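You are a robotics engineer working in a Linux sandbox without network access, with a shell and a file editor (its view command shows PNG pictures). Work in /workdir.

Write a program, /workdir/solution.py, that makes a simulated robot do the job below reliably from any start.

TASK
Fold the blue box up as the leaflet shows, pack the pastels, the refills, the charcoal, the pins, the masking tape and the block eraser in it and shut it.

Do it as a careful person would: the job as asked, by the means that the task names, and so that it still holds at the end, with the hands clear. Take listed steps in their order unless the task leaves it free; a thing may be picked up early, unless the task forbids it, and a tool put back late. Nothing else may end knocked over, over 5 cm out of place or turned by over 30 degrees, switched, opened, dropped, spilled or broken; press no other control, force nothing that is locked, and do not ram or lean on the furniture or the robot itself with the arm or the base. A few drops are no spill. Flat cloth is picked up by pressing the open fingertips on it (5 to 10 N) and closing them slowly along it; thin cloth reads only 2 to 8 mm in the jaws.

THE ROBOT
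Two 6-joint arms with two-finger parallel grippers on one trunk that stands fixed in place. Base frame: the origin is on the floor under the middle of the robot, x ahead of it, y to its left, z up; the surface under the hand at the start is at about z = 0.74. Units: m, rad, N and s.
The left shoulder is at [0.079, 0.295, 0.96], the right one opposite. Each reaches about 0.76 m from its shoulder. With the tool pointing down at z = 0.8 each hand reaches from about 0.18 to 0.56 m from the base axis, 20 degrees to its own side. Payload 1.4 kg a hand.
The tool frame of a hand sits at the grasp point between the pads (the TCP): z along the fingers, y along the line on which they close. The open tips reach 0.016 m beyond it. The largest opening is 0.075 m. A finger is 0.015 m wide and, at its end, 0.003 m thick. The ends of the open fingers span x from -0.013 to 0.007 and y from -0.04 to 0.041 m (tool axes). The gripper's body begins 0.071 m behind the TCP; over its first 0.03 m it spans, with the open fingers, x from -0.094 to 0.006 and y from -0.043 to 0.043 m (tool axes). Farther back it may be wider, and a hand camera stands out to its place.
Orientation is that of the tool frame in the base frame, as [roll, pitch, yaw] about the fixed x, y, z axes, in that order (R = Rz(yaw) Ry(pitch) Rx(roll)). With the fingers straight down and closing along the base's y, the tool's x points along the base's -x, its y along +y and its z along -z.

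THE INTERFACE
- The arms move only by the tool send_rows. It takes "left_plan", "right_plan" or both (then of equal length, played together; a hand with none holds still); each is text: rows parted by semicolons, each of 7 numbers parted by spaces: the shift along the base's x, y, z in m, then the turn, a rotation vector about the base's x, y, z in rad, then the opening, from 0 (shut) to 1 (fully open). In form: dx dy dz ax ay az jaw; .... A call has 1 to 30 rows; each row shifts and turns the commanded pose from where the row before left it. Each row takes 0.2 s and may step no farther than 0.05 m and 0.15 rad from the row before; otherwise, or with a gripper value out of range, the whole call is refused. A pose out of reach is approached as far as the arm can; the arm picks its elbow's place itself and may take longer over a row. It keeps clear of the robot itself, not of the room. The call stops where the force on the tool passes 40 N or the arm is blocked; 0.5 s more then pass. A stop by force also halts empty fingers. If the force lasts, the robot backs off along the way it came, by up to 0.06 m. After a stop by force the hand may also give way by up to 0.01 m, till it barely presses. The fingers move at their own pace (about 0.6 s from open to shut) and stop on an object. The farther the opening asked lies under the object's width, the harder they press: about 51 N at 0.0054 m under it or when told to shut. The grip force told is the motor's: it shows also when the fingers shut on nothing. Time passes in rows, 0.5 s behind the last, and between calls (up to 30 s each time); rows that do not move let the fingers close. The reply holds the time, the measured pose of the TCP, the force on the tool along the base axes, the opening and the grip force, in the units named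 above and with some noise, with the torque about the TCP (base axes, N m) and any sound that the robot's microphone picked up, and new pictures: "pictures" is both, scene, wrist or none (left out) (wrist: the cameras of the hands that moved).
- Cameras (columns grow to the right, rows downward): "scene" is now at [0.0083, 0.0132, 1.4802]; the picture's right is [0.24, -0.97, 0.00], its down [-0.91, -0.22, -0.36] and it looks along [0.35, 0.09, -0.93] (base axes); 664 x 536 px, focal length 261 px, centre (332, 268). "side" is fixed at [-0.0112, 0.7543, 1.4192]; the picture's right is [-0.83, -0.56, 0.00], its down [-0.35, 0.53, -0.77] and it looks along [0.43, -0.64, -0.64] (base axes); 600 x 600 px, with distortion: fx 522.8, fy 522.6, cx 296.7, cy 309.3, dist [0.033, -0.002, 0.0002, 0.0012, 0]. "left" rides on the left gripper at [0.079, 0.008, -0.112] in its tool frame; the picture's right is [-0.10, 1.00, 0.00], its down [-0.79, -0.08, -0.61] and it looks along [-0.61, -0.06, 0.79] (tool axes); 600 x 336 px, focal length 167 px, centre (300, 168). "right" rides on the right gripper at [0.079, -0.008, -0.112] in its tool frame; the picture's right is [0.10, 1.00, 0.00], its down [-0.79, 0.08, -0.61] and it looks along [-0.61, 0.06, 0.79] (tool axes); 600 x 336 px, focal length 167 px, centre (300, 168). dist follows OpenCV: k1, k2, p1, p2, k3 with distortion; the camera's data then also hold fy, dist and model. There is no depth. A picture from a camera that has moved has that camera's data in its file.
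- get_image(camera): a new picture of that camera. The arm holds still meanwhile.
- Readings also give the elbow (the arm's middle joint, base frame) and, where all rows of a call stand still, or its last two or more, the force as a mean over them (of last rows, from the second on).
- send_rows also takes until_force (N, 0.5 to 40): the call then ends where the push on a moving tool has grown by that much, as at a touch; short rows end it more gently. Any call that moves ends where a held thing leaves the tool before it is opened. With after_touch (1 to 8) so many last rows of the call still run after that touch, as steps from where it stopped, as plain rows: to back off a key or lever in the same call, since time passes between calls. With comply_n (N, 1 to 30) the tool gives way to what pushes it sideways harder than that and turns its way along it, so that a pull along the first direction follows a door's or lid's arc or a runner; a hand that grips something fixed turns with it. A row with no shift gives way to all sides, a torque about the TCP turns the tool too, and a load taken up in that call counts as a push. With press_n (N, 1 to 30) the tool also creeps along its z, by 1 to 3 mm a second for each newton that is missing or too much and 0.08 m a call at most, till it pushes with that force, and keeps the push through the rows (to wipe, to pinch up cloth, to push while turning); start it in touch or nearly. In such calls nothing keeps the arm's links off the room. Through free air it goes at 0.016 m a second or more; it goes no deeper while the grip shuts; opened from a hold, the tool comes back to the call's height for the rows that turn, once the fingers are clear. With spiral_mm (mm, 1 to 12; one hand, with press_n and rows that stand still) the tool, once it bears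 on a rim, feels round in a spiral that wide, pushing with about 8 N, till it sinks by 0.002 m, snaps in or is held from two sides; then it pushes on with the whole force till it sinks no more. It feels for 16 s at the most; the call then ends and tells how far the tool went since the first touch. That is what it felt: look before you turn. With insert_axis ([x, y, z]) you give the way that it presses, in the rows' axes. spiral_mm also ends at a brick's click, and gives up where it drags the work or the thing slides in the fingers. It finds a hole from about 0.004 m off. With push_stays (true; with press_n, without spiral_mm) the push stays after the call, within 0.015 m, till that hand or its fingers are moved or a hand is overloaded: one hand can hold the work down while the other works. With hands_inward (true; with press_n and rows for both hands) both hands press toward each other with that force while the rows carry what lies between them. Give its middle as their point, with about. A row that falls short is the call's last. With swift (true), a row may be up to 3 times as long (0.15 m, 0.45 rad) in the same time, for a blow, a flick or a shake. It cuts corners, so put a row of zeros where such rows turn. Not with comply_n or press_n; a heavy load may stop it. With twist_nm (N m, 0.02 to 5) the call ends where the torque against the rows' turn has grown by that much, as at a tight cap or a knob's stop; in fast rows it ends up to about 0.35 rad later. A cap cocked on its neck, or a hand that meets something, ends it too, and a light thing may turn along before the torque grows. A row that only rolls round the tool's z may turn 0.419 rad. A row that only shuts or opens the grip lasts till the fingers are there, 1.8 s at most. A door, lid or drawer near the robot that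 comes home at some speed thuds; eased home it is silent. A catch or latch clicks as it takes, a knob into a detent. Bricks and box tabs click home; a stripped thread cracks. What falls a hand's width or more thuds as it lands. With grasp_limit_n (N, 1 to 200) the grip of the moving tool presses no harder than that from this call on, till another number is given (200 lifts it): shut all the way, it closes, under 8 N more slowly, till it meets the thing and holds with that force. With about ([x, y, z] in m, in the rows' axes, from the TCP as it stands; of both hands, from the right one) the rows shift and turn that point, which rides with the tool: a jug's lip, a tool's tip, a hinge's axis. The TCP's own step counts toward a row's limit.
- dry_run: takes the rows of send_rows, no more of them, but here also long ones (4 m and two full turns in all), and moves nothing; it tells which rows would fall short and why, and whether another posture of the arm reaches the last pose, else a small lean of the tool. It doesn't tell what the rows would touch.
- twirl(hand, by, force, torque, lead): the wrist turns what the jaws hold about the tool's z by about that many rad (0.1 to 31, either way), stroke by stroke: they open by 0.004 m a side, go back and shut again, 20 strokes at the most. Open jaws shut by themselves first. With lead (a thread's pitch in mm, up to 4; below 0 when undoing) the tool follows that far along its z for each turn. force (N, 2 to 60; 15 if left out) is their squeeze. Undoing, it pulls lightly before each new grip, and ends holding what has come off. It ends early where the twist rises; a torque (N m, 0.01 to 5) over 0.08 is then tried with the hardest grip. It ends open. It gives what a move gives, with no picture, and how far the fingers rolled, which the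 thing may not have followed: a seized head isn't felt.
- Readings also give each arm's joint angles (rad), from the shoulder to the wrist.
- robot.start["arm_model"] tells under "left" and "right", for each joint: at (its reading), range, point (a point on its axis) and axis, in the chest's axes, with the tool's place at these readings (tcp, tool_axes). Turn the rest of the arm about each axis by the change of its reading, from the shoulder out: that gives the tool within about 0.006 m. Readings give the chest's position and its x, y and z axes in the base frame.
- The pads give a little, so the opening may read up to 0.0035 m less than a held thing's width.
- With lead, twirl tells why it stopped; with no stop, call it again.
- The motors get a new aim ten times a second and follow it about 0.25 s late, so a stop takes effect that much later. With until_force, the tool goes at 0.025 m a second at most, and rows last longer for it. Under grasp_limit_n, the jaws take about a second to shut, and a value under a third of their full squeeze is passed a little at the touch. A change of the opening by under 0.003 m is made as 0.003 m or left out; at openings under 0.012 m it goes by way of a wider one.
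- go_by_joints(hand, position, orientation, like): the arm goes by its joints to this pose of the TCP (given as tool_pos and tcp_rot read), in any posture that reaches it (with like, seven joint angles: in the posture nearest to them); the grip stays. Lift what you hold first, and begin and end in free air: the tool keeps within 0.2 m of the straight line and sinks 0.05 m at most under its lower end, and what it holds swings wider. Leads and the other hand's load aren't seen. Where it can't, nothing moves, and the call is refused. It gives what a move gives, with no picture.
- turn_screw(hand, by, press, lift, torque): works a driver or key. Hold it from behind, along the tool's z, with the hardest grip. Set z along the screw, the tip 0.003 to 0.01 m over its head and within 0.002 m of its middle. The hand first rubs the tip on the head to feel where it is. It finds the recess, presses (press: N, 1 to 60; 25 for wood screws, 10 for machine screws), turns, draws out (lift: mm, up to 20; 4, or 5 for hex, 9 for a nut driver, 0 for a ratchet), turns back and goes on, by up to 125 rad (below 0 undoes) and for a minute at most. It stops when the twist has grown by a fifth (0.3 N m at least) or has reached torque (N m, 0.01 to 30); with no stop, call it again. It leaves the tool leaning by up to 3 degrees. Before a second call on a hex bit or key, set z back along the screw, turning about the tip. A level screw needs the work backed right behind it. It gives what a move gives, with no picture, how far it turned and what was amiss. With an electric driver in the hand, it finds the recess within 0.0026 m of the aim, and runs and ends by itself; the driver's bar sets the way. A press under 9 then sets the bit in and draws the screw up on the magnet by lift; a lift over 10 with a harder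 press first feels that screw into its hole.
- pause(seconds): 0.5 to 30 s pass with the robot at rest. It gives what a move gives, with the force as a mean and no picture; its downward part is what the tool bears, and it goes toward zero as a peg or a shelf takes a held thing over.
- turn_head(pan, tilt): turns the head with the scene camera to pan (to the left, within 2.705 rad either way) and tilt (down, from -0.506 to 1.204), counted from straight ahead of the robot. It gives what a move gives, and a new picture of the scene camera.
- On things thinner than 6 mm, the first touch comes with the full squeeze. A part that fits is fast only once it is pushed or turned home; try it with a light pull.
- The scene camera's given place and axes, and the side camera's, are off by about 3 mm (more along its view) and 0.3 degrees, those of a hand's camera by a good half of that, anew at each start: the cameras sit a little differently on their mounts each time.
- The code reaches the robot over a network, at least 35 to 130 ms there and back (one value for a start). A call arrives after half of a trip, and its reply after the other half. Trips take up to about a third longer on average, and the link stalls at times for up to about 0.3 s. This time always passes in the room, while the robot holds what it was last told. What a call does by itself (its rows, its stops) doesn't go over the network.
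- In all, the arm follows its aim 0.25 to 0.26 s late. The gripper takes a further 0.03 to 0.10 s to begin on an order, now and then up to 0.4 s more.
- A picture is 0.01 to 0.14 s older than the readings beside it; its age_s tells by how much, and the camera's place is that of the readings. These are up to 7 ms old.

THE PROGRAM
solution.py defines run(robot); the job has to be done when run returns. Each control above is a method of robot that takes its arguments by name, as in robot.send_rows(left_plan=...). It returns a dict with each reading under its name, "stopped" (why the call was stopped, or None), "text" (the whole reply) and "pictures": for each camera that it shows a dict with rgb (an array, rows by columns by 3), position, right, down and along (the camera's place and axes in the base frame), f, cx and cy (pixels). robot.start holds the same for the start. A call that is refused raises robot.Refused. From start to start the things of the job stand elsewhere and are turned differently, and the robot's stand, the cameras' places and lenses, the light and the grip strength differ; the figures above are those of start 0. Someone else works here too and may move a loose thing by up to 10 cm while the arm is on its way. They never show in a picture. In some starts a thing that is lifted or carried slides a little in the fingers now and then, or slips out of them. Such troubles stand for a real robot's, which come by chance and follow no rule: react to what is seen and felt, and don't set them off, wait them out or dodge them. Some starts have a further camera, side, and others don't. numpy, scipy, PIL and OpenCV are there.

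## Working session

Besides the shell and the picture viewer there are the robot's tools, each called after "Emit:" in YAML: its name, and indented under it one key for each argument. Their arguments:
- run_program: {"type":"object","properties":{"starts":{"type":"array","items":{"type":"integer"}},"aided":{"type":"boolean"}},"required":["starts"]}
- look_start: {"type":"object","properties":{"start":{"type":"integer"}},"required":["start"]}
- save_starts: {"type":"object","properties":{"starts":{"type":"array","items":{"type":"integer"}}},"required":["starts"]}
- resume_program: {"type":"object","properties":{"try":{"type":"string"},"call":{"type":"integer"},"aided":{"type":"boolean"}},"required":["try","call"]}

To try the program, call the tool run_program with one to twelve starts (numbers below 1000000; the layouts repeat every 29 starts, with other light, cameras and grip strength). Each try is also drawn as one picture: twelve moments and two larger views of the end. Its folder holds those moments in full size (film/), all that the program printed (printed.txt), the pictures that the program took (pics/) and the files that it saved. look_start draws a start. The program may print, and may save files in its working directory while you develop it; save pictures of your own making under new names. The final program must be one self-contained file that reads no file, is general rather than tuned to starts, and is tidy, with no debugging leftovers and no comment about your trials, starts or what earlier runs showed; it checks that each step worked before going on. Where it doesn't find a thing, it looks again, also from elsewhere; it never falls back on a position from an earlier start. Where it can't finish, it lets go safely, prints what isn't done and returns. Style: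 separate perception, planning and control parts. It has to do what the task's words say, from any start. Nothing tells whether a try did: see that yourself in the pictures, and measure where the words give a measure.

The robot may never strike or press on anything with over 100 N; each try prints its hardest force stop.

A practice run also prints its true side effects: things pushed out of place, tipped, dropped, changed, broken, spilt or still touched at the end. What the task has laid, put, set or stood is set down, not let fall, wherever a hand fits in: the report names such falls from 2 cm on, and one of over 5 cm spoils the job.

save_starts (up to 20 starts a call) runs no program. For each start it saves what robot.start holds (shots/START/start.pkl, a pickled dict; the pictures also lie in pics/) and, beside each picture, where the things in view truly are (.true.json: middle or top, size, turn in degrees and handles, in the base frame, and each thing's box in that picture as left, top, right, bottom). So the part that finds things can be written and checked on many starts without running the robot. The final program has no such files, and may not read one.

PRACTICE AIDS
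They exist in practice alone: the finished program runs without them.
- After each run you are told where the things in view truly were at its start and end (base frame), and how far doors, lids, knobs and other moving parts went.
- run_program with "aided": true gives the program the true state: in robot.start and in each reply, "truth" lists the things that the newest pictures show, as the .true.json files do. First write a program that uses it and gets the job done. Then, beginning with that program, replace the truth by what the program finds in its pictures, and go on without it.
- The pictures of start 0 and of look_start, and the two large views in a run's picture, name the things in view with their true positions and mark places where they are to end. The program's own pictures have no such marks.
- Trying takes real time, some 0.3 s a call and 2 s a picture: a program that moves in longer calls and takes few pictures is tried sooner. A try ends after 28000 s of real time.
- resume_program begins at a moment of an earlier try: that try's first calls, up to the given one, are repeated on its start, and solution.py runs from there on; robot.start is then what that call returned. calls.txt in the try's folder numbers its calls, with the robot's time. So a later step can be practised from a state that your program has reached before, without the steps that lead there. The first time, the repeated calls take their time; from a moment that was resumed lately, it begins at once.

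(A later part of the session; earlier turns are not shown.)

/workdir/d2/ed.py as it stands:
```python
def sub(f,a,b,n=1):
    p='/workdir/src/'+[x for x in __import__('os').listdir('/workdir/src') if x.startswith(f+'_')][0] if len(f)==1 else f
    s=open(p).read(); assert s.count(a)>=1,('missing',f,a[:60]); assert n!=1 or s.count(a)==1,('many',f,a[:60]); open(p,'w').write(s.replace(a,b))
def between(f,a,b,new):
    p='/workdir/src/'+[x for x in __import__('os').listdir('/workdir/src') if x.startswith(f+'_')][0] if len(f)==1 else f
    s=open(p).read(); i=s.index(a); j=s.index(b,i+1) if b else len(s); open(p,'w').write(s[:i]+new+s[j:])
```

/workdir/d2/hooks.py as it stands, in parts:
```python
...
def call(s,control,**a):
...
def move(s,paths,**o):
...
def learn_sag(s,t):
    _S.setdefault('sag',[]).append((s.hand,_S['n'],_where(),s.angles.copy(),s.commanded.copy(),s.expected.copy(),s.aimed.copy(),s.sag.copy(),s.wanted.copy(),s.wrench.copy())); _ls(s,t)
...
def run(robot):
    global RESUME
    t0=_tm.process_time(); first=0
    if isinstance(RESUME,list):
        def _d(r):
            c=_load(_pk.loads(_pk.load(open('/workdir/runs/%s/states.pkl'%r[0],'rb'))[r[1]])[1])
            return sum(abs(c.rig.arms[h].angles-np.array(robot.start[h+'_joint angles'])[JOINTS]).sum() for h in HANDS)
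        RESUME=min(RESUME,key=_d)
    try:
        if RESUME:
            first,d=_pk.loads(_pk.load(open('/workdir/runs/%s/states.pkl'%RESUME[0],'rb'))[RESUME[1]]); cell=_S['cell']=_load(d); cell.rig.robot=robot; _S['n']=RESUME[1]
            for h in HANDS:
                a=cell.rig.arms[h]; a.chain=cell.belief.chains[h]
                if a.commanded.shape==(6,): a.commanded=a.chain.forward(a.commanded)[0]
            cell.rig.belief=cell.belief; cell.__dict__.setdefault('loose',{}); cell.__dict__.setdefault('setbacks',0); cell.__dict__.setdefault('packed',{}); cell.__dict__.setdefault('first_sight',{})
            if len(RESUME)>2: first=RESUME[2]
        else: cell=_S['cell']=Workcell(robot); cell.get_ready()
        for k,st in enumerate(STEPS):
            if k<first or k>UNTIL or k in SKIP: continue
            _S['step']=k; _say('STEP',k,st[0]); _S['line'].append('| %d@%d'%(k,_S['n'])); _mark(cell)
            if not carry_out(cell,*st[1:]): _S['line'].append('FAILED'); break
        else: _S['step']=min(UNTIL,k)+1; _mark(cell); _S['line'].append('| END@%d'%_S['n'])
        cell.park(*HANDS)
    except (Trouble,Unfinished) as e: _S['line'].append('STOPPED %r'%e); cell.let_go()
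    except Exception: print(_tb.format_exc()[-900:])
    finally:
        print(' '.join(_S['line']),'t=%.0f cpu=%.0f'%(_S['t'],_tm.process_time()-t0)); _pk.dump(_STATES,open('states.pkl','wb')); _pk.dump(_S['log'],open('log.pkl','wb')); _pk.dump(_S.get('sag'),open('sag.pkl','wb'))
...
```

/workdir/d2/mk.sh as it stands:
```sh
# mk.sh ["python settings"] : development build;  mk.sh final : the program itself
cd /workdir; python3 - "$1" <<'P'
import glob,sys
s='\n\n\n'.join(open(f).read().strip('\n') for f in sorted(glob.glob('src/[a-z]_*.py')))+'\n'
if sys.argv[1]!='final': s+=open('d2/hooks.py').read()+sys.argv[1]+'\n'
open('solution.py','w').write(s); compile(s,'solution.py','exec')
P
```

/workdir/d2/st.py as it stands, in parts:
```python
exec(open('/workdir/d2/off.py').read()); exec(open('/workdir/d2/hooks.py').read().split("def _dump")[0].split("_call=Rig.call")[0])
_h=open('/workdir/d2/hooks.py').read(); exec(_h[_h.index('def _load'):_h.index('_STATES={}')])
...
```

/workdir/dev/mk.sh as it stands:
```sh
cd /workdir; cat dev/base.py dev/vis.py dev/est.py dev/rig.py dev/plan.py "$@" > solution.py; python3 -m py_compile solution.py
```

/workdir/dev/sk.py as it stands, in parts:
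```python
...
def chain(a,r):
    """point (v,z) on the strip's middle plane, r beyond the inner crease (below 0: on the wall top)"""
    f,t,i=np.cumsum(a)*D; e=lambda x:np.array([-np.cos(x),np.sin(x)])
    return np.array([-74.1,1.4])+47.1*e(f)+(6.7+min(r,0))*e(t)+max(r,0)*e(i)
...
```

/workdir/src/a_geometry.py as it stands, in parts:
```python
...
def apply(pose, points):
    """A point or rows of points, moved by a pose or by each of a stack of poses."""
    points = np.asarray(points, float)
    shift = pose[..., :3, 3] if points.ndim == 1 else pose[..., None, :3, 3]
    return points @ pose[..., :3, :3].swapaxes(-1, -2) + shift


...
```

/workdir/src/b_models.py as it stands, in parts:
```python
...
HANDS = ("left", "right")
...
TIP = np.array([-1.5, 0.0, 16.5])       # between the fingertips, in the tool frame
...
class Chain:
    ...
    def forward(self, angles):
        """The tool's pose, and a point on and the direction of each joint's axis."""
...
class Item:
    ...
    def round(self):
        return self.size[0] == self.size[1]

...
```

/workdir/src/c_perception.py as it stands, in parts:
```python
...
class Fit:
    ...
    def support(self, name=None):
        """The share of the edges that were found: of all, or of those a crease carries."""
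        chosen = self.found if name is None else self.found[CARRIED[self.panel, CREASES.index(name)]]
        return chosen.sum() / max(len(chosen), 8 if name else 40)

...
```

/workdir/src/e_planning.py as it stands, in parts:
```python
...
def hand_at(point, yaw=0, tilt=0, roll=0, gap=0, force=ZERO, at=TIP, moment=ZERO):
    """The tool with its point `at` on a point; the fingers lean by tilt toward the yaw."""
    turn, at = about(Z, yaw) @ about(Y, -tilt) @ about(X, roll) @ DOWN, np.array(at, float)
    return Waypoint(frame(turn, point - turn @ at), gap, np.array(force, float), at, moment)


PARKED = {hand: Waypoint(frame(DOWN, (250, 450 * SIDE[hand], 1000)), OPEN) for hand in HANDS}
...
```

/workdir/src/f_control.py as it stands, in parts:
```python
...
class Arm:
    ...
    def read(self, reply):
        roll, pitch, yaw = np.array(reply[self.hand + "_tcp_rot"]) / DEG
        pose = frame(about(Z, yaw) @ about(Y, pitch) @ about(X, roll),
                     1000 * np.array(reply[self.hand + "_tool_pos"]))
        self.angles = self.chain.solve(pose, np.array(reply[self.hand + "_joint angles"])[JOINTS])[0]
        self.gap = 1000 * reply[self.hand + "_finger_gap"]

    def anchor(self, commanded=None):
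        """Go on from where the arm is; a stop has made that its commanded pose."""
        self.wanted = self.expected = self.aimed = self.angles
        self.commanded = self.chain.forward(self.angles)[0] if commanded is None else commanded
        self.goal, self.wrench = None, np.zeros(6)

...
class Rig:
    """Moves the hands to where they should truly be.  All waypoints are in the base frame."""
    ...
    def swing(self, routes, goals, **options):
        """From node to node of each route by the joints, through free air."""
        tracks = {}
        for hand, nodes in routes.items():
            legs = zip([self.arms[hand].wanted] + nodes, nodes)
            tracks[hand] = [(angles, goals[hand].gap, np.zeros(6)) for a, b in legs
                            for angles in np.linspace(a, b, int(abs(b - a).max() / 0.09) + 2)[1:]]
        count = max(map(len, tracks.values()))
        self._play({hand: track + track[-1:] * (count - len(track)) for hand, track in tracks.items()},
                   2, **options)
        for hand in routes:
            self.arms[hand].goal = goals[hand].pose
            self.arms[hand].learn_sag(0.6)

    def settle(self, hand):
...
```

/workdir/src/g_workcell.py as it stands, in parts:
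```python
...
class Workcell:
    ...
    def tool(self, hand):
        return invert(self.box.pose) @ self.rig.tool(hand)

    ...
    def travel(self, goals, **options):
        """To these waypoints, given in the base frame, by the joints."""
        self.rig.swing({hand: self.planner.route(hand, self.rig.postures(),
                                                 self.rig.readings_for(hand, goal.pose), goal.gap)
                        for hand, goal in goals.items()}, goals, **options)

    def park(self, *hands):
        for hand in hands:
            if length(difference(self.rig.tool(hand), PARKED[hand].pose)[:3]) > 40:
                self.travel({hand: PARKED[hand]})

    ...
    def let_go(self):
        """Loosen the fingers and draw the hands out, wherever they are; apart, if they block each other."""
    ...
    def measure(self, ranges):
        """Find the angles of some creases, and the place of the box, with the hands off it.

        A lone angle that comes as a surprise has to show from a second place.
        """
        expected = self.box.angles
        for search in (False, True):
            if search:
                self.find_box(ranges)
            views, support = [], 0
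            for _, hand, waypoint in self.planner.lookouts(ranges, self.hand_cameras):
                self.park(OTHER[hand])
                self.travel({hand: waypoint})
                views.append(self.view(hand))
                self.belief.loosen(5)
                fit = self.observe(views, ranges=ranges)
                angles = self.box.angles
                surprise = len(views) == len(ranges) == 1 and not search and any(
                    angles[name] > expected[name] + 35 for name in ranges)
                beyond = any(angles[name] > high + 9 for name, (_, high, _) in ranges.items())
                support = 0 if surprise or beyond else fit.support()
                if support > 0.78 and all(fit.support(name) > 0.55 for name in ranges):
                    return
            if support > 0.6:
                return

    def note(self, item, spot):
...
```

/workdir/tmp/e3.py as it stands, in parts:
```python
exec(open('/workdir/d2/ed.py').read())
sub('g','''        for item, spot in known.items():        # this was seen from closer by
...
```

```bash
cd /workdir; cat > tmp/e4.py <<'E'
exec(open('/workdir/d2/ed.py').read())
sub('f','''        self.commanded = self.chain.forward(self.angles)[0] if commanded is None else commanded
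''','''        self.adrift = commanded is not None     # the commanded pose is only a guess
        self.commanded = commanded if self.adrift else self.chain.forward(self.angles)[0]
''')
sub('f','''            self.arms[hand].goal = goals[hand].pose
            self.arms[hand].learn_sag(0.6)
''','''            if self.arms[hand].adrift:
                self._realign(hand)
            self.arms[hand].goal = goals[hand].pose
            self.arms[hand].learn_sag(0.6)

    def _realign(self, hand):
        """Make the guessed commanded pose the true one; for a hand in free air."""
        arm = self.arms[hand]
        turn = arm.commanded[:3, :3]
        orientation = np.arctan2(turn[2, 1], turn[2, 2]), -np.arcsin(turn[2, 0]), np.arctan2(turn[1, 0], turn[0, 0])
        with suppress(Trouble):
            self.call("go_by_joints", hand=hand, position=(arm.commanded[:3, 3] / 1000).tolist(),
                      orientation=np.array(orientation).tolist(), like=np.insert(arm.angles, 2, 0).tolist())
            arm.adrift = False
''')
sub('g','''                if support > 0.78 and all(fit.support(name) > 0.55 for name in ranges):
                    return
''','''                if support > 0.78 and all(fit.support(name) > 0.55 for name in ranges):
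                    return
                if fit.refuted and not search:      # no hand goes near a box whose shape is unknown
                    break
''')
s=open('/workdir/d2/hooks.py').read()
s=s.replace("a=cell.rig.arms[h]; a.chain=cell.belief.chains[h]\n","a=cell.rig.arms[h]; a.chain=cell.belief.chains[h]; a.__dict__.setdefault('adrift',False)\n")
open('/workdir/d2/hooks.py','w').write(s)
E
python3 tmp/e4.py; cat > tmp/x1.py <<'E'
_re=Rig._realign
def _realign(s,h):
    a=s.arms[h]; q=a.angles.copy(); _re(s,h); print('realign',h,a.adrift,((q-a.expected)*1e3).round(),'->',((a.angles-a.expected)*1e3).round())
Rig._realign=_realign
def tour(c,tag):
    for p in (hand_at([350,100,860],-40,30,-50,30),hand_at([400,150,880],50,10,0,30),PARKED['left']):
        c.travel({'left':p}); a=c.rig.arms['left']; print(tag,'sag',(a.sag*1e3).round(),'miss',(apply(c.rig.tool('left'),TIP)-apply(p.pose,TIP)).round())
def x(c):
    c.park(*HANDS); tour(c,'before')
    for k in range(2):
        c.travel({'right':hand_at([380,-20,850],20,0,0,15)})
        for j in range(3):
            try: c.rig.move({'left':[hand_at([390,0,860],60*k-30,20,0,45)]})
            except Trouble as e: print(str(e)[:70])
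        c.let_go(); tour(c,'after')
    return True
STEPS=[('x',x)]
E
bash d2/mk.sh "$(cat tmp/x1.py)"; python3 -c "import solution" && echo ok
```

```text
ok
```

```bash
cd /workdir && cat tmp/x1.py && python3 -c "import solution" && echo ok && grep -n "adrift\|_realign" -r src d2/hooks.py
```

```text
_re=Rig._realign
def _realign(s,h):
    a=s.arms[h]; q=a.angles.copy(); _re(s,h); print('realign',h,a.adrift,((q-a.expected)*1e3).round(),'->',((a.angles-a.expected)*1e3).round())
Rig._realign=_realign
def tour(c,tag):
    for p in (hand_at([350,100,860],-40,30,-50,30),hand_at([400,150,880],50,10,0,30),PARKED['left']):
        c.travel({'left':p}); a=c.rig.arms['left']; print(tag,'sag',(a.sag*1e3).round(),'miss',(apply(c.rig.tool('left'),TIP)-apply(p.pose,TIP)).round())
def x(c):
    c.park(*HANDS); tour(c,'before')
    for k in range(2):
        c.travel({'right':hand_at([380,-20,850],20,0,0,15)})
        for j in range(3):
            try: c.rig.move({'left':[hand_at([390,0,860],60*k-30,20,0,45)]})
            except Trouble as e: print(str(e)[:70])
        c.let_go(); tour(c,'after')
    return True
STEPS=[('x',x)]
ok
src/f_control.py:34:        self.adrift = commanded is not None     # the commanded pose is only a guess
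src/f_control.py:35:        self.commanded = commanded if self.adrift else self.chain.forward(self.angles)[0]
src/f_control.py:139:            if self.arms[hand].adrift:
src/f_control.py:140:                self._realign(hand)
src/f_control.py:144:    def _realign(self, hand):
src/f_control.py:152:            arm.adrift = False
d2/hooks.py:118:                a=cell.rig.arms[h]; a.chain=cell.belief.chains[h]; a.__dict__.setdefault('adrift',False)
```

Emit:
run_program:
  starts: [0]
  aided: true

```text
start 0: the program ran to its end; ended at 109 s after 41 calls; force stops 0; side effects: none; picture: runs/131_start0/film.png
truly, at the start (base frame, m): blue box middle [0.448, -0.008, 0.741], turned 14.0 degrees; pastels middle [0.371, 0.411, 0.753], turned -77.0 degrees; blue box inside top [0.448, -0.006, 0.743], turned 14.0 degrees; refills middle [0.54, -0.273, 0.753], turned 94.0 degrees; charcoal middle [0.455, 0.424, 0.753], turned -87.0 degrees; pins middle [0.455, -0.273, 0.753], turned 84.0 degrees; masking tape middle [0.539, 0.437, 0.754], turned -78.0 degrees; block eraser middle [0.37, -0.273, 0.753], turned 93.0 degrees; blue box lid flap middle [0.381, 0.262, 0.741], turned to 0.0 degrees (shut 90.0, open 0.0); blue box left lid wing middle [0.295, 0.153, 0.741], turned to 0.0 degrees (shut 90.0, open 0.0); blue box lid middle [0.402, 0.177, 0.741], turned to 0.0 degrees (shut 90.0, open 0.0); blue box back wall middle [0.424, 0.087, 0.741], turned to -0.0 degrees (shut 90.0, open 0.0); blue box left back ear middle [0.308, 0.057, 0.741], turned to 0.0 degrees (shut 90.0, open 0.0); blue box right lid wing middle [0.508, 0.206, 0.741], turned to 0.0 degrees (shut 90.0, open 0.0); blue box right back ear middle [0.541, 0.115, 0.741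], turned to 0.0 degrees (shut 90.0, open 0.0); cork pad middle [0.455, -0.273, 0.742], turned 90.0 degrees
truly, at the end (base frame, m): blue box middle [0.448, -0.008, 0.741], turned 14.0 degrees; pastels middle [0.371, 0.411, 0.753], turned -77.0 degrees; blue box inside top [0.448, -0.006, 0.743], turned 14.0 degrees; refills middle [0.54, -0.273, 0.753], turned 94.0 degrees; charcoal middle [0.455, 0.424, 0.753], turned -87.0 degrees; pins middle [0.455, -0.273, 0.753], turned 84.0 degrees; masking tape middle [0.539, 0.437, 0.754], turned -78.0 degrees; block eraser middle [0.37, -0.273, 0.753], turned 93.0 degrees; felt pad middle [0.455, 0.424, 0.742], turned -81.0 degrees; blue box lid flap middle [0.381, 0.262, 0.741], turned to 0.0 degrees (shut 90.0, open 0.0); cork pad middle [0.455, -0.273, 0.742], turned 90.0 degrees; blue box left lid wing middle [0.295, 0.153, 0.741], turned to 0.0 degrees (shut 90.0, open 0.0); blue box lid middle [0.402, 0.177, 0.741], turned to 0.0 degrees (shut 90.0, open 0.0); blue box left front ear middle [0.356, -0.134, 0.741], turned to -0.0 degrees (shut 90.0, open 0.0); blue box right lid wing middle [0.508, 0.206, 0.741], turned to 0.0 degrees (shut 90.0, open 0.0)
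truly, parts that move: blue box lid flap turns from 90 (shut) to 0 (open) degrees: 0 at the start, 0 to 0 on the way, 0 at the end; blue box left lid wing turns from 90 (shut) to 0 (open) degrees: 0 at the start, 0 to 0 on the way, 0 at the end; blue box lid turns from 90 (shut) to 0 (open) degrees: 0 at the start, 0 to 0 on the way, 0 at the end; blue box back wall turns from 90 (shut) to 0 (open) degrees: -0 at the start, -0 to -0 on the way, -0 at the end; blue box left back ear turns from 90 (shut) to 0 (open) degrees: 0 at the start, 0 to 0 on the way, 0 at the end; blue box right lid wing turns from 90 (shut) to 0 (open) degrees: 0 at the start, 0 to 0 on the way, 0 at the end; blue box right back ear turns from 90 (shut) to 0 (open) degrees: 0 at the start, 0 to 0 on the way, 0 at the end; blue box left front ear turns from 90 (shut) to 0 (open) degrees: -0 at the start, -0 to -0 on the way, -0 at the end
before sag [-0. -1. -2.  5. -3. -0.] miss [ 2.  0. -1.]
before sag [ 0. -5.  4. -3. -2.  0.] miss [-1.  0. -0.]
before sag [-0. -2.  1. -1. -1. -3.] miss [ 0. -1. -0.]
row 11 (row 11: the arm would meet the other arm; short by 0.026 m and
row 1 (row 1: the arm would meet the other arm; short by 0.033 m and 0
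row 1 (row 1: the arm would meet the other arm; short by 0.034 m and 0
realign left False [ -1. -14.   9.   1.  -5.  -5.] -> [-0. -9.  6.  3. -4. -7.]
after sag [-1.  0.  1.  1. -1. -1.] miss [ 2. -0. -1.]
after sag [ 0.  1. -1.  1.  1.  0.] miss [-1.  0. -0.]
after sag [-1.  2. -3. -1.  0.  0.] miss [-1. -1. -0.]
row 10 (row 10: the arm would meet the other arm; short by 0.006 m and
row 1 (row 1: the arm would meet the other arm; short by 0.028 m and 0
row 1 (row 1: the arm would meet the other arm; short by 0.025 m and 0
realign left False [-7. -0. -4.  2. -1. -3.] -> [-3.  0. -3.  3. -2. -4.]
after sag [ 1. -0. -2.  0. -1.  7.] miss [ 1.  1. -2.]
after sag [ 0. -0. -3.  1. -1.  4.] miss [-0. -1. -0.]
after sag [-0.  0. -2. -2. -1.  2.] miss [-0. -1.  1.]
| 0@12 | END@41 t=109 cpu=2
```

```bash
cd /workdir && cat src/f_control.py
```

```text
# ======================================================================================
# Control
# ======================================================================================

class Trouble(Exception):
    """An attempt that has to be broken off."""


class Slipped(Trouble):
    """What the fingers held has left them."""


class Arm:
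    """Turns wanted joint angles and loads into rows, allowing for friction, sag and softness."""
    PLAY = np.array([1, 4, 1, 9, 8.5, 9]) / 1000                # rad that friction holds back
    STIFFNESS = np.array([200, 350, 250, 19, 10.5, 9]) * 1000   # N mm per rad

    def __init__(self, hand, chain, reply):
        self.hand, self.chain, self.sag = hand, chain, np.zeros(6)
        self.read(reply)
        self.opening = min(self.gap, OPEN)
        self.anchor()

    def read(self, reply):
        roll, pitch, yaw = np.array(reply[self.hand + "_tcp_rot"]) / DEG
        pose = frame(about(Z, yaw) @ about(Y, pitch) @ about(X, roll),
                     1000 * np.array(reply[self.hand + "_tool_pos"]))
        self.angles = self.chain.solve(pose, np.array(reply[self.hand + "_joint angles"])[JOINTS])[0]
        self.gap = 1000 * reply[self.hand + "_finger_gap"]

    def anchor(self, commanded=None):
        """Go on from where the arm is; a stop has made that its commanded pose."""
        self.wanted = self.expected = self.aimed = self.angles
        self.adrift = commanded is not None     # the commanded pose is only a guess
        self.commanded = commanded if self.adrift else self.chain.forward(self.angles)[0]
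        self.goal, self.wrench = None, np.zeros(6)

    def take_back(self, rows, remark):
        """The call ended in the first of these rows; the remark tells by how much that fell short."""
        short, pose = re.search(r"short by ([\d.]+) m and ([\d.]+) rad", remark), self.commanded
        size = length(rows[0][:3]) + 0.2 * length(rows[0][3:6]) + 1e-9
        share = min((float(short[1]) + 0.2 * float(short[2])) / size, 1) if short else 0
        for row in [share * rows[0], *rows[1:]][::-1]:
            pose = twisted(-np.r_[1000 * row[:3], row[3:6]], pose[:3, 3]) @ pose
        self.anchor(pose)

    def learn_sag(self, trust):
        """For an arm at rest in free air.  Part of each miss is chance."""
        self.sag = self.sag + trust * (self.expected - self.angles)
        self.expected = self.angles

    def row(self, angles, opening, wrench):
        lead = angles - self.expected
        self.aimed = np.where(abs(lead) > 3e-4,
                              angles + self.sag + self.PLAY * np.clip(lead / 0.0015, -1, 1), self.aimed)
        self.expected = np.clip(self.expected, self.aimed - self.sag - self.PLAY,
                                self.aimed - self.sag + self.PLAY)
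        loaded = self.aimed + self.chain.jacobian(angles)[1].T @ wrench / self.STIFFNESS
        command = self.chain.forward(np.clip(loaded, self.chain.low + 0.002, self.chain.high - 0.002))[0]
        step = difference(command, self.commanded)
        self.wanted, self.commanded, self.opening, self.wrench = angles, command, opening, wrench
        return np.r_[step[:3] / 1000, step[3:], np.clip(opening / OPEN, 0, 1)]


class Rig:
    """Moves the hands to where they should truly be.  All waypoints are in the base frame."""

    def __init__(self, robot):
        self.robot = robot
        self.belief = Belief({hand: Chain(robot.start, hand) for hand in HANDS})
        self.arms = {hand: Arm(hand, self.belief.chains[hand], robot.start) for hand in HANDS}
        self.clicks = 0

    def call(self, control, **arguments):
        try:
            reply = getattr(self.robot, control)(**arguments)
        except self.robot.Refused as refusal:
            raise Trouble(f"{control} was refused: {refusal}") from None
        if "left_tool_pos" in reply:
            for arm in self.arms.values():
                arm.read(reply)
        self.clicks += str(reply.get("heard", "")).count("click")
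        return reply

    def postures(self):
        return {hand: (arm.angles, arm.gap) for hand, arm in self.arms.items()}

    def tool(self, hand):
        return self.belief.tool_pose(hand, self.arms[hand].angles)

    def aim(self, hand):
        arm = self.arms[hand]
        return self.belief.tool_pose(hand, arm.wanted) if arm.goal is None else arm.goal

    def here(self, hand):
        return Waypoint(self.aim(hand), self.arms[hand].opening)

    def readings_for(self, hand, pose, near=None):
        if near is None:
            near = self.belief.true_chain(hand).solve(pose)[0]
        angles, miss = self.belief.readings_for(hand, pose, near)
        if miss > 6:
            raise Trouble(f"out of the {hand} hand's reach")
        return angles

    def move(self, paths, step=35, turn=0.11, dwell=0, sudden=False, **options):
        """Straight from waypoint to waypoint.  Sudden: the fingers get their opening at once."""
        tracks = {hand: [] for hand in paths}
        last = {hand: (self.aim(hand), self.arms[hand].opening, self.arms[hand].wrench) for hand in paths}
        for stage in zip(*paths.values()):
            count = 1
            for hand, end in zip(paths, stage):
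                way = difference(end.pose, last[hand][0])
                count = max(count, int(np.ceil(max(length(way[:3]) / step, length(way[3:]) / turn,
                                                   length(end.force - last[hand][2][:3]) / 8) - 1e-6)))
            for hand, end in zip(paths, stage):
                pose, gap, wrench = last[hand]
                gap = end.gap if sudden else gap
                for share in np.arange(1, count + 1) / count:
                    near = tracks[hand][-1][0] if tracks[hand] else self.arms[hand].wanted
                    tracks[hand].append((self.readings_for(hand, blend(pose, end.pose, share), near),
                                         gap + share * (end.gap - gap), wrench + share * (end.wrench - wrench)))
                last[hand] = (end.pose, end.gap, end.wrench)
        self._play(tracks, dwell, **options)
        for hand in paths:
            self.arms[hand].goal = last[hand][0]

    def swing(self, routes, goals, **options):
        """From node to node of each route by the joints, through free air."""
        tracks = {}
        for hand, nodes in routes.items():
            legs = zip([self.arms[hand].wanted] + nodes, nodes)
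            tracks[hand] = [(angles, goals[hand].gap, np.zeros(6)) for a, b in legs
                            for angles in np.linspace(a, b, int(abs(b - a).max() / 0.09) + 2)[1:]]
        count = max(map(len, tracks.values()))
        self._play({hand: track + track[-1:] * (count - len(track)) for hand, track in tracks.items()},
                   2, **options)
        for hand in routes:
            if self.arms[hand].adrift:
                self._realign(hand)
            self.arms[hand].goal = goals[hand].pose
            self.arms[hand].learn_sag(0.6)

    def _realign(self, hand):
        """Make the guessed commanded pose the true one; for a hand in free air."""
        arm = self.arms[hand]
        turn = arm.commanded[:3, :3]
        orientation = np.arctan2(turn[2, 1], turn[2, 2]), -np.arcsin(turn[2, 0]), np.arctan2(turn[1, 0], turn[0, 0])
        with suppress(Trouble):
            self.call("go_by_joints", hand=hand, position=(arm.commanded[:3, 3] / 1000).tolist(),
                      orientation=np.array(orientation).tolist(), like=np.insert(arm.angles, 2, 0).tolist())
            arm.adrift = False

    def settle(self, hand):
        """Nudge a hand in free air if it is not where it should be."""
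        for _ in range(2):
            self.arms[hand].learn_sag(0.5)
            if length(apply(self.tool(hand), TIP) - apply(self.aim(hand), TIP)) <= 2:
                break
            self.move({hand: [self.here(hand)]}, dwell=1)

    def _play(self, tracks, dwell, carrying=False, **options):
        stages = list(zip(*tracks.values()))
        stages += stages[-1:] * dwell
        while stages:
            rows, owners = [], []
            for index, stage in enumerate(stages):
                steps = np.array([self.arms[hand].row(*point) for hand, point in zip(tracks, stage)])
                parts = int(max(length(steps[:, :3]).max() / 0.0495, length(steps[:, 3:6]).max() / 0.149)) + 1
                steps[:, :6] /= parts
                rows += [steps] * parts
                owners += [index] * parts
            done = self._send(list(tracks), rows, carrying, options)
            stages = stages[owners[done] + 1:] if done < len(rows) else []

    def _send(self, hands, rows, carrying, options):
        """The number of rows that ran.  Card that springs out of the fingers is no trouble."""
        for first in range(0, len(rows), 30):
            plans = {hand + "_plan": "; ".join(" ".join(f"{value:.5f}" for value in row[k])
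                                               for row in rows[first:first + 30])
                     for k, hand in enumerate(hands)}
            reply = self.call("send_rows", **plans, **options)
            remarks = {hand: str(reply[key]) for hand in hands for key in reply
                       if key.startswith(hand + " hand out of reach")}
            reason = reply["stopped"] or "; ".join(remarks.values())
            if not reason:
                continue
            row = re.search(r"row (\d+)", reason)
            last = min(first + int(row[1]) - 1, len(rows) - 1) if row else first
            for k, hand in enumerate(hands):
                if reply["stopped"]:
                    self.arms[hand].anchor()
                else:
                    self.arms[hand].take_back([row[k] for row in rows[last:]], remarks.get(hand, ""))
            if "left the tool" not in reason:
                raise Trouble(reason)
            if carrying:
                raise Slipped(reason)
            return last
        return len(rows)
```

```bash
cd /workdir && cp -r src src_bak_131 && bash d2/mk.sh "AID=False" && python3 -c "import solution" && echo ok
```

```text
ok
```

Emit:
run_program:
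  starts: [194,195,196,197,198,199,200,201,202,155]
  aided: true

```text
start 194: the program ran to its end; ended at 1628 s after 733 calls; force stops 0; side effects: none; picture: runs/132_start194/film.png
truly, at the start (base frame, m): blue box middle [0.469, 0.044, 0.741], turned -13.0 degrees; pastels middle [0.45, 0.408, 0.753], turned 104.0 degrees; blue box inside top [0.47, 0.046, 0.743], turned -13.0 degrees; refills middle [0.43, -0.321, 0.753], turned 77.0 degrees; charcoal middle [0.366, 0.394, 0.753], turned 94.0 degrees; pins middle [0.348, -0.295, 0.753], turned 67.0 degrees; masking tape middle [0.282, 0.38, 0.754], turned 103.0 degrees; block eraser middle [0.267, -0.27, 0.753], turned 76.0 degrees; blue box left back ear middle [0.373, 0.165, 0.741], turned to 0.0 degrees (shut 90.0, open 0.0); blue box left front ear middle [0.33, -0.027, 0.741], turned to -0.0 degrees (shut 90.0, open 0.0); blue box left lid wing middle [0.404, 0.257, 0.741], turned to 0.0 degrees (shut 90.0, open 0.0); blue box left side middle [0.352, 0.07, 0.741], turned to 0.0 degrees (shut 90.0, open 0.0); blue box inner wall middle [0.436, -0.103, 0.741], turned to 0.0 degrees (shut 90.0, open 0.0); blue box wall top middle [0.442, -0.078, 0.741], turned to -0.0 degrees (shut 90.0, open 0.0); blue box front wall middle [0.448, -0.051, 0.741], turned to -0.0 degrees (shut 90.0, open 0.0); blue box back wall middle [0.49, 0.139, 0.741], turned to -0.0 degrees (shut 90.0, open 0.0)
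truly, at the end (base frame, m): blue box middle [0.43, -0.058, 0.741], turned 14.0 degrees; pastels middle [0.375, -0.046, 0.751], turned 15.0 degrees; blue box inside top [0.429, -0.056, 0.743], turned 14.0 degrees; refills middle [0.476, -0.065, 0.751], turned 14.0 degrees; charcoal middle [0.398, -0.095, 0.751], turned 15.0 degrees; pins middle [0.487, -0.021, 0.751], turned 51.0 degrees; masking tape middle [0.437, -0.021, 0.752], turned -34.0 degrees; block eraser middle [0.482, -0.091, 0.751], turned -166.0 degrees; felt pad middle [0.366, 0.394, 0.742], turned 100.0 degrees; cork pad middle [0.348, -0.296, 0.742], turned 73.0 degrees; rocker button middle [0.53, -0.43, 0.748], turned -90.0 degrees; square button middle [0.53, -0.485, 0.748], turned -90.0 degrees; handset back shell middle [0.503, -0.64, 0.75], turned -90.0 degrees; blue box left front ear middle [0.382, -0.143, 0.765], turned to 89.6 degrees (shut 90.0, open 0.0); square button middle [0.58, -0.43, 0.748], turned -90.0 degrees; big round button middle [0.58, -0.485, 0.748], turned -90.0 degrees
truly, parts that move: blue box left back ear turns from 90 (shut) to 0 (open) degrees: 0 at the start, -26.8 to 156.8 on the way, 90 at the end; blue box left front ear turns from 90 (shut) to 0 (open) degrees: -0 at the start, -26.4 to 145.7 on the way, 89.6 at the end; blue box left lid wing turns from 90 (shut) to 0 (open) degrees: 0 at the start, 0 to 150.4 on the way, 87.7 at the end; blue box left side turns from 90 (shut) to 0 (open) degrees: 0 at the start, 0 to 147.4 on the way, 89.7 at the end; blue box inner wall turns from 90 (shut) to 0 (open) degrees: 0 at the start, -0.1 to 110.6 on the way, 90.4 at the end; blue box wall top turns from 90 (shut) to 0 (open) degrees: -0 at the start, -0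 to 90 on the way, 88.8 at the end; blue box front wall turns from 90 (shut) to 0 (open) degrees: -0 at the start, -0.2 to 90.5 on the way, 89.4 at the end; blue box back wall turns from 90 (shut) to 0 (open) degrees: -0 at the start, -1.5 to 90.6 on the way, 87.4 at the end
| 0@12 pi:4 pi:12 pi:25 sw:87 | 1@90 pi:14 pi:24 sw:89 | 2@154 <l:88 | 3@160 <l:89 | 4@174 tu:84 | 5@202 tu:84 | 6@222 tu:90 | 7@240 tu:89 | 8@260 pi:2 pi:15 cr:26,70/46,9/34 tu:89,108/78,20/100 pr:90 | 9@371 pi:4 pi:19 sw:76 | 10@416 pi:-2 pi:11 pi:25 sw:89 | 11@479 pi:17 sw:90 | 12@516 pas:-1-1 y0 | 13@536 ref:+4+0 y0 | 14@555 [Trouble no sign of the charcoal] cha:+6-0 y0 | 15@580 pin:+2-3 y0 | 16@599 mas:-0-5 y0 | 17@619 blo:-1-1 y1 | 18@638 <l:88 | 19@641 <l:89 | 20@643 | 21@645 <l:90 <l:89 li:13,0 pu:37,2 | 22@684 cl:95/87,86/93 pr:88/94 pr:90 | END@732 t=1628 cpu=176

start 195: the program ran to its end; ended at 1905 s after 882 calls; force stops 0; side effects: none; picture: runs/132_start195/film.png
truly, at the start (base frame, m): blue box middle [0.445, -0.019, 0.741], turned 13.0 degrees; pastels middle [0.34, 0.435, 0.753], turned -110.0 degrees; blue box inside top [0.444, -0.017, 0.743], turned 13.0 degrees; refills middle [0.597, -0.295, 0.753], turned 91.0 degrees; charcoal middle [0.418, 0.401, 0.753], turned -120.0 degrees; pins middle [0.512, -0.291, 0.753], turned 81.0 degrees; masking tape middle [0.496, 0.366, 0.754], turned -111.0 degrees; block eraser middle [0.427, -0.287, 0.753], turned 90.0 degrees; blue box left lid wing middle [0.294, 0.144, 0.741], turned to 0.0 degrees (shut 90.0, open 0.0); blue box left back ear middle [0.306, 0.048, 0.741], turned to 0.0 degrees (shut 90.0, open 0.0); blue box lid middle [0.401, 0.166, 0.741], turned to 0.0 degrees (shut 90.0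, open 0.0); blue box left front ear middle [0.351, -0.143, 0.741], turned to -0.0 degrees (shut 90.0, open 0.0); blue box back wall middle [0.422, 0.076, 0.741], turned to -0.0 degrees (shut 90.0, open 0.0); blue box left side middle [0.328, -0.046, 0.741], turned to 0.0 degrees (shut 90.0, open 0.0); blue box lid flap middle [0.381, 0.252, 0.741], turned to 0.0 degrees (shut 90.0, open 0.0); blue box front wall middle [0.467, -0.114, 0.741], turned to -0.0 degrees (shut 90.0, open 0.0)
truly, at the end (base frame, m): blue box middle [0.353, -0.092, 0.741], turned -3.0 degrees; pastels middle [0.307, -0.064, 0.751], turned 177.0 degrees; blue box inside top [0.353, -0.091, 0.743], turned -3.0 degrees; refills middle [0.391, -0.112, 0.751], turned -2.0 degrees; charcoal middle [0.309, -0.118, 0.751], turned 177.0 degrees; masking tape middle [0.373, -0.056, 0.752], turned -116.0 degrees; block eraser middle [0.393, -0.137, 0.751], turned 176.0 degrees; felt pad middle [0.418, 0.401, 0.742], turned -114.0 degrees; blue box wall top middle [0.349, -0.163, 0.788], turned to 91.5 degrees (shut 90.0, open 0.0); blue box left front ear middle [0.282, -0.16, 0.765], turned to 89.6 degrees (shut 90.0, open 0.0); blue box front wall middle [0.349, -0.166, 0.765], turned to 89.4 degrees (shut 90.0, open 0.0); blue box inner wall middle [0.35, -0.159, 0.765], turned to 87.7 degrees (shut 90.0, open 0.0); blue box lid flap middle [0.35, -0.155, 0.77], turned to 87.0 degrees (shut 90.0, open 0.0); cork pad middle [0.512, -0.291, 0.742], turned 87.0 degrees; blue box right front ear middle [0.417, -0.166, 0.765], turned to 89.6 degrees (shut 90.0, open 0.0); rocker button middle [0.58, -0.43, 0.748], turned -90.0 degrees
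truly, parts that move: blue box left lid wing turns from 90 (shut) to 0 (open) degrees: 0 at the start, 0 to 152.7 on the way, 88.7 at the end; blue box left back ear turns from 90 (shut) to 0 (open) degrees: 0 at the start, -23.6 to 156.6 on the way, 89.4 at the end; blue box lid turns from 90 (shut) to 0 (open) degrees: 0 at the start, -0.4 to 94.4 on the way, 92.5 at the end; blue box left front ear turns from 90 (shut) to 0 (open) degrees: -0 at the start, -23.3 to 145.9 on the way, 89.6 at the end; blue box back wall turns from 90 (shut) to 0 (open) degrees: -0 at the start, -0.6 to 90.6 on the way, 87.4 at the end; blue box left side turns from 90 (shut) to 0 (open) degrees: 0 at the start, 0 to 146.3 on the way, 89.5 at the end; blue box lid flap turns from 90 (shut) to 0 (open) degrees: 0 at the start, 0 to 141.8 on the way, 87 at the end; blue box front wall turns from 90 (shut) to 0 (open) degrees: -0 at the start, -0.4 to 90.6 on the way, 89.4 at the end
| 0@12 pi:20 sw:87 | 1@93 pi:17 sw:87 | 2@137 <l:86 | 3@139 <l:84 sw:85 sw:87 | 4@185 tu:84 | 5@204 tu:84 | 6@224 tu:90 | 7@243 tu:90 | 8@261 pi:2/6 pi:16 cr:32,61/43,15/33 tu:53,22/44,90/70 cr:38,67/57,4/14 [Trouble the inner wall does not come home] tu:54/50,8/59,90/38 cr:41,44/56,22/13 [Trouble the inner wall does not come home] tu:57/50,6/56,83/37 cr:39,10/51,46/14 tu:90,108/79,26/100 pr:90 | 9@538 pi:18 sw:73 | 10@571 pi:30/18 sw:88 | 11@618 pi:19 sw:92 | 12@654 pas:+1-1 y0 | 13@675 ref:-2-1 y2 | 14@695 cha:+4-1 y0 | 15@716 pin:-5+1 y0 | 16@735 [Trouble the masking tape is no longer between the fingers] mas:+4+0 y0 | 17@764 blo:-0+3 y2 | 18@782 <l:89 | 19@785 <l:91 | 20@787 | 21@789 <l:90 <l:87 li:13,-0 pu:37,2 | 22@830 cl:97,85/94 pr:87/94 pr:93 | END@881 t=1904 cpu=168

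start 196: the program ran to its end; ended at 2076 s after 970 calls; force stops 2, the hardest at 40 N; side effects: none; picture: runs/132_start196/film.png
truly, at the start (base frame, m): blue box middle [0.435, -0.014, 0.741], turned -5.0 degrees; pastels middle [0.509, 0.404, 0.753], turned -108.0 degrees; blue box inside top [0.435, -0.012, 0.743], turned -5.0 degrees; refills middle [0.446, -0.318, 0.753], turned -82.0 degrees; charcoal middle [0.588, 0.373, 0.753], turned -118.0 degrees; pins middle [0.531, -0.312, 0.753], turned -92.0 degrees; masking tape middle [0.667, 0.341, 0.754], turned -109.0 degrees; block eraser middle [0.616, -0.306, 0.753], turned -83.0 degrees; blue box left lid wing middle [0.344, 0.189, 0.741], turned to 0.0 degrees (shut 90.0, open 0.0); blue box left back ear middle [0.325, 0.094, 0.741], turned to 0.0 degrees (shut 90.0, open 0.0); blue box lid middle [0.453, 0.176, 0.741], turned to 0.0 degrees (shut 90.0, open 0.0); blue box back wall middle [0.445, 0.084, 0.741], turned to -0.0 degrees (shut 90.0, open 0.0); blue box lid flap middle [0.462, 0.263, 0.741], turned to 0.0 degrees (shut 90.0, open 0.0); blue box left side middle [0.316, -0.002, 0.741], turned to 0.0 degrees (shut 90.0, open 0.0); blue box right lid wing middle [0.563, 0.168, 0.741], turned to 0.0 degrees (shut 90.0, open 0.0); blue box right back ear middle [0.564, 0.072, 0.741], turned to 0.0 degrees (shut 90.0, open 0.0)
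truly, at the end (base frame, m): blue box middle [0.386, -0.085, 0.741], turned 8.0 degrees; pastels middle [0.337, -0.067, 0.751], turned -172.0 degrees; blue box inside top [0.386, -0.083, 0.743], turned 8.0 degrees; refills middle [0.431, -0.097, 0.751], turned 9.0 degrees; charcoal middle [0.348, -0.118, 0.751], turned -172.0 degrees; pins middle [0.443, -0.054, 0.751], turned -84.0 degrees; masking tape middle [0.397, -0.046, 0.752], turned -101.0 degrees; block eraser middle [0.434, -0.127, 0.751], turned 9.0 degrees; blue box left front ear middle [0.329, -0.164, 0.765], turned to 89.6 degrees (shut 90.0, open 0.0); blue box wall top middle [0.396, -0.155, 0.788], turned to 91.6 degrees (shut 90.0, open 0.0); blue box front wall middle [0.396, -0.158, 0.765], turned to 89.4 degrees (shut 90.0, open 0.0); blue box inner wall middle [0.395, -0.151, 0.765], turned to 87.5 degrees (shut 90.0, open 0.0); blue box lid flap middle [0.395, -0.147, 0.769], turned to 86.9 degrees (shut 90.0, open 0.0); cork pad middle [0.531, -0.312, 0.742], turned -86.0 degrees; rocker button middle [0.58, -0.43, 0.748], turned -90.0 degrees; square button middle [0.58, -0.485, 0.748], turned -90.0 degrees
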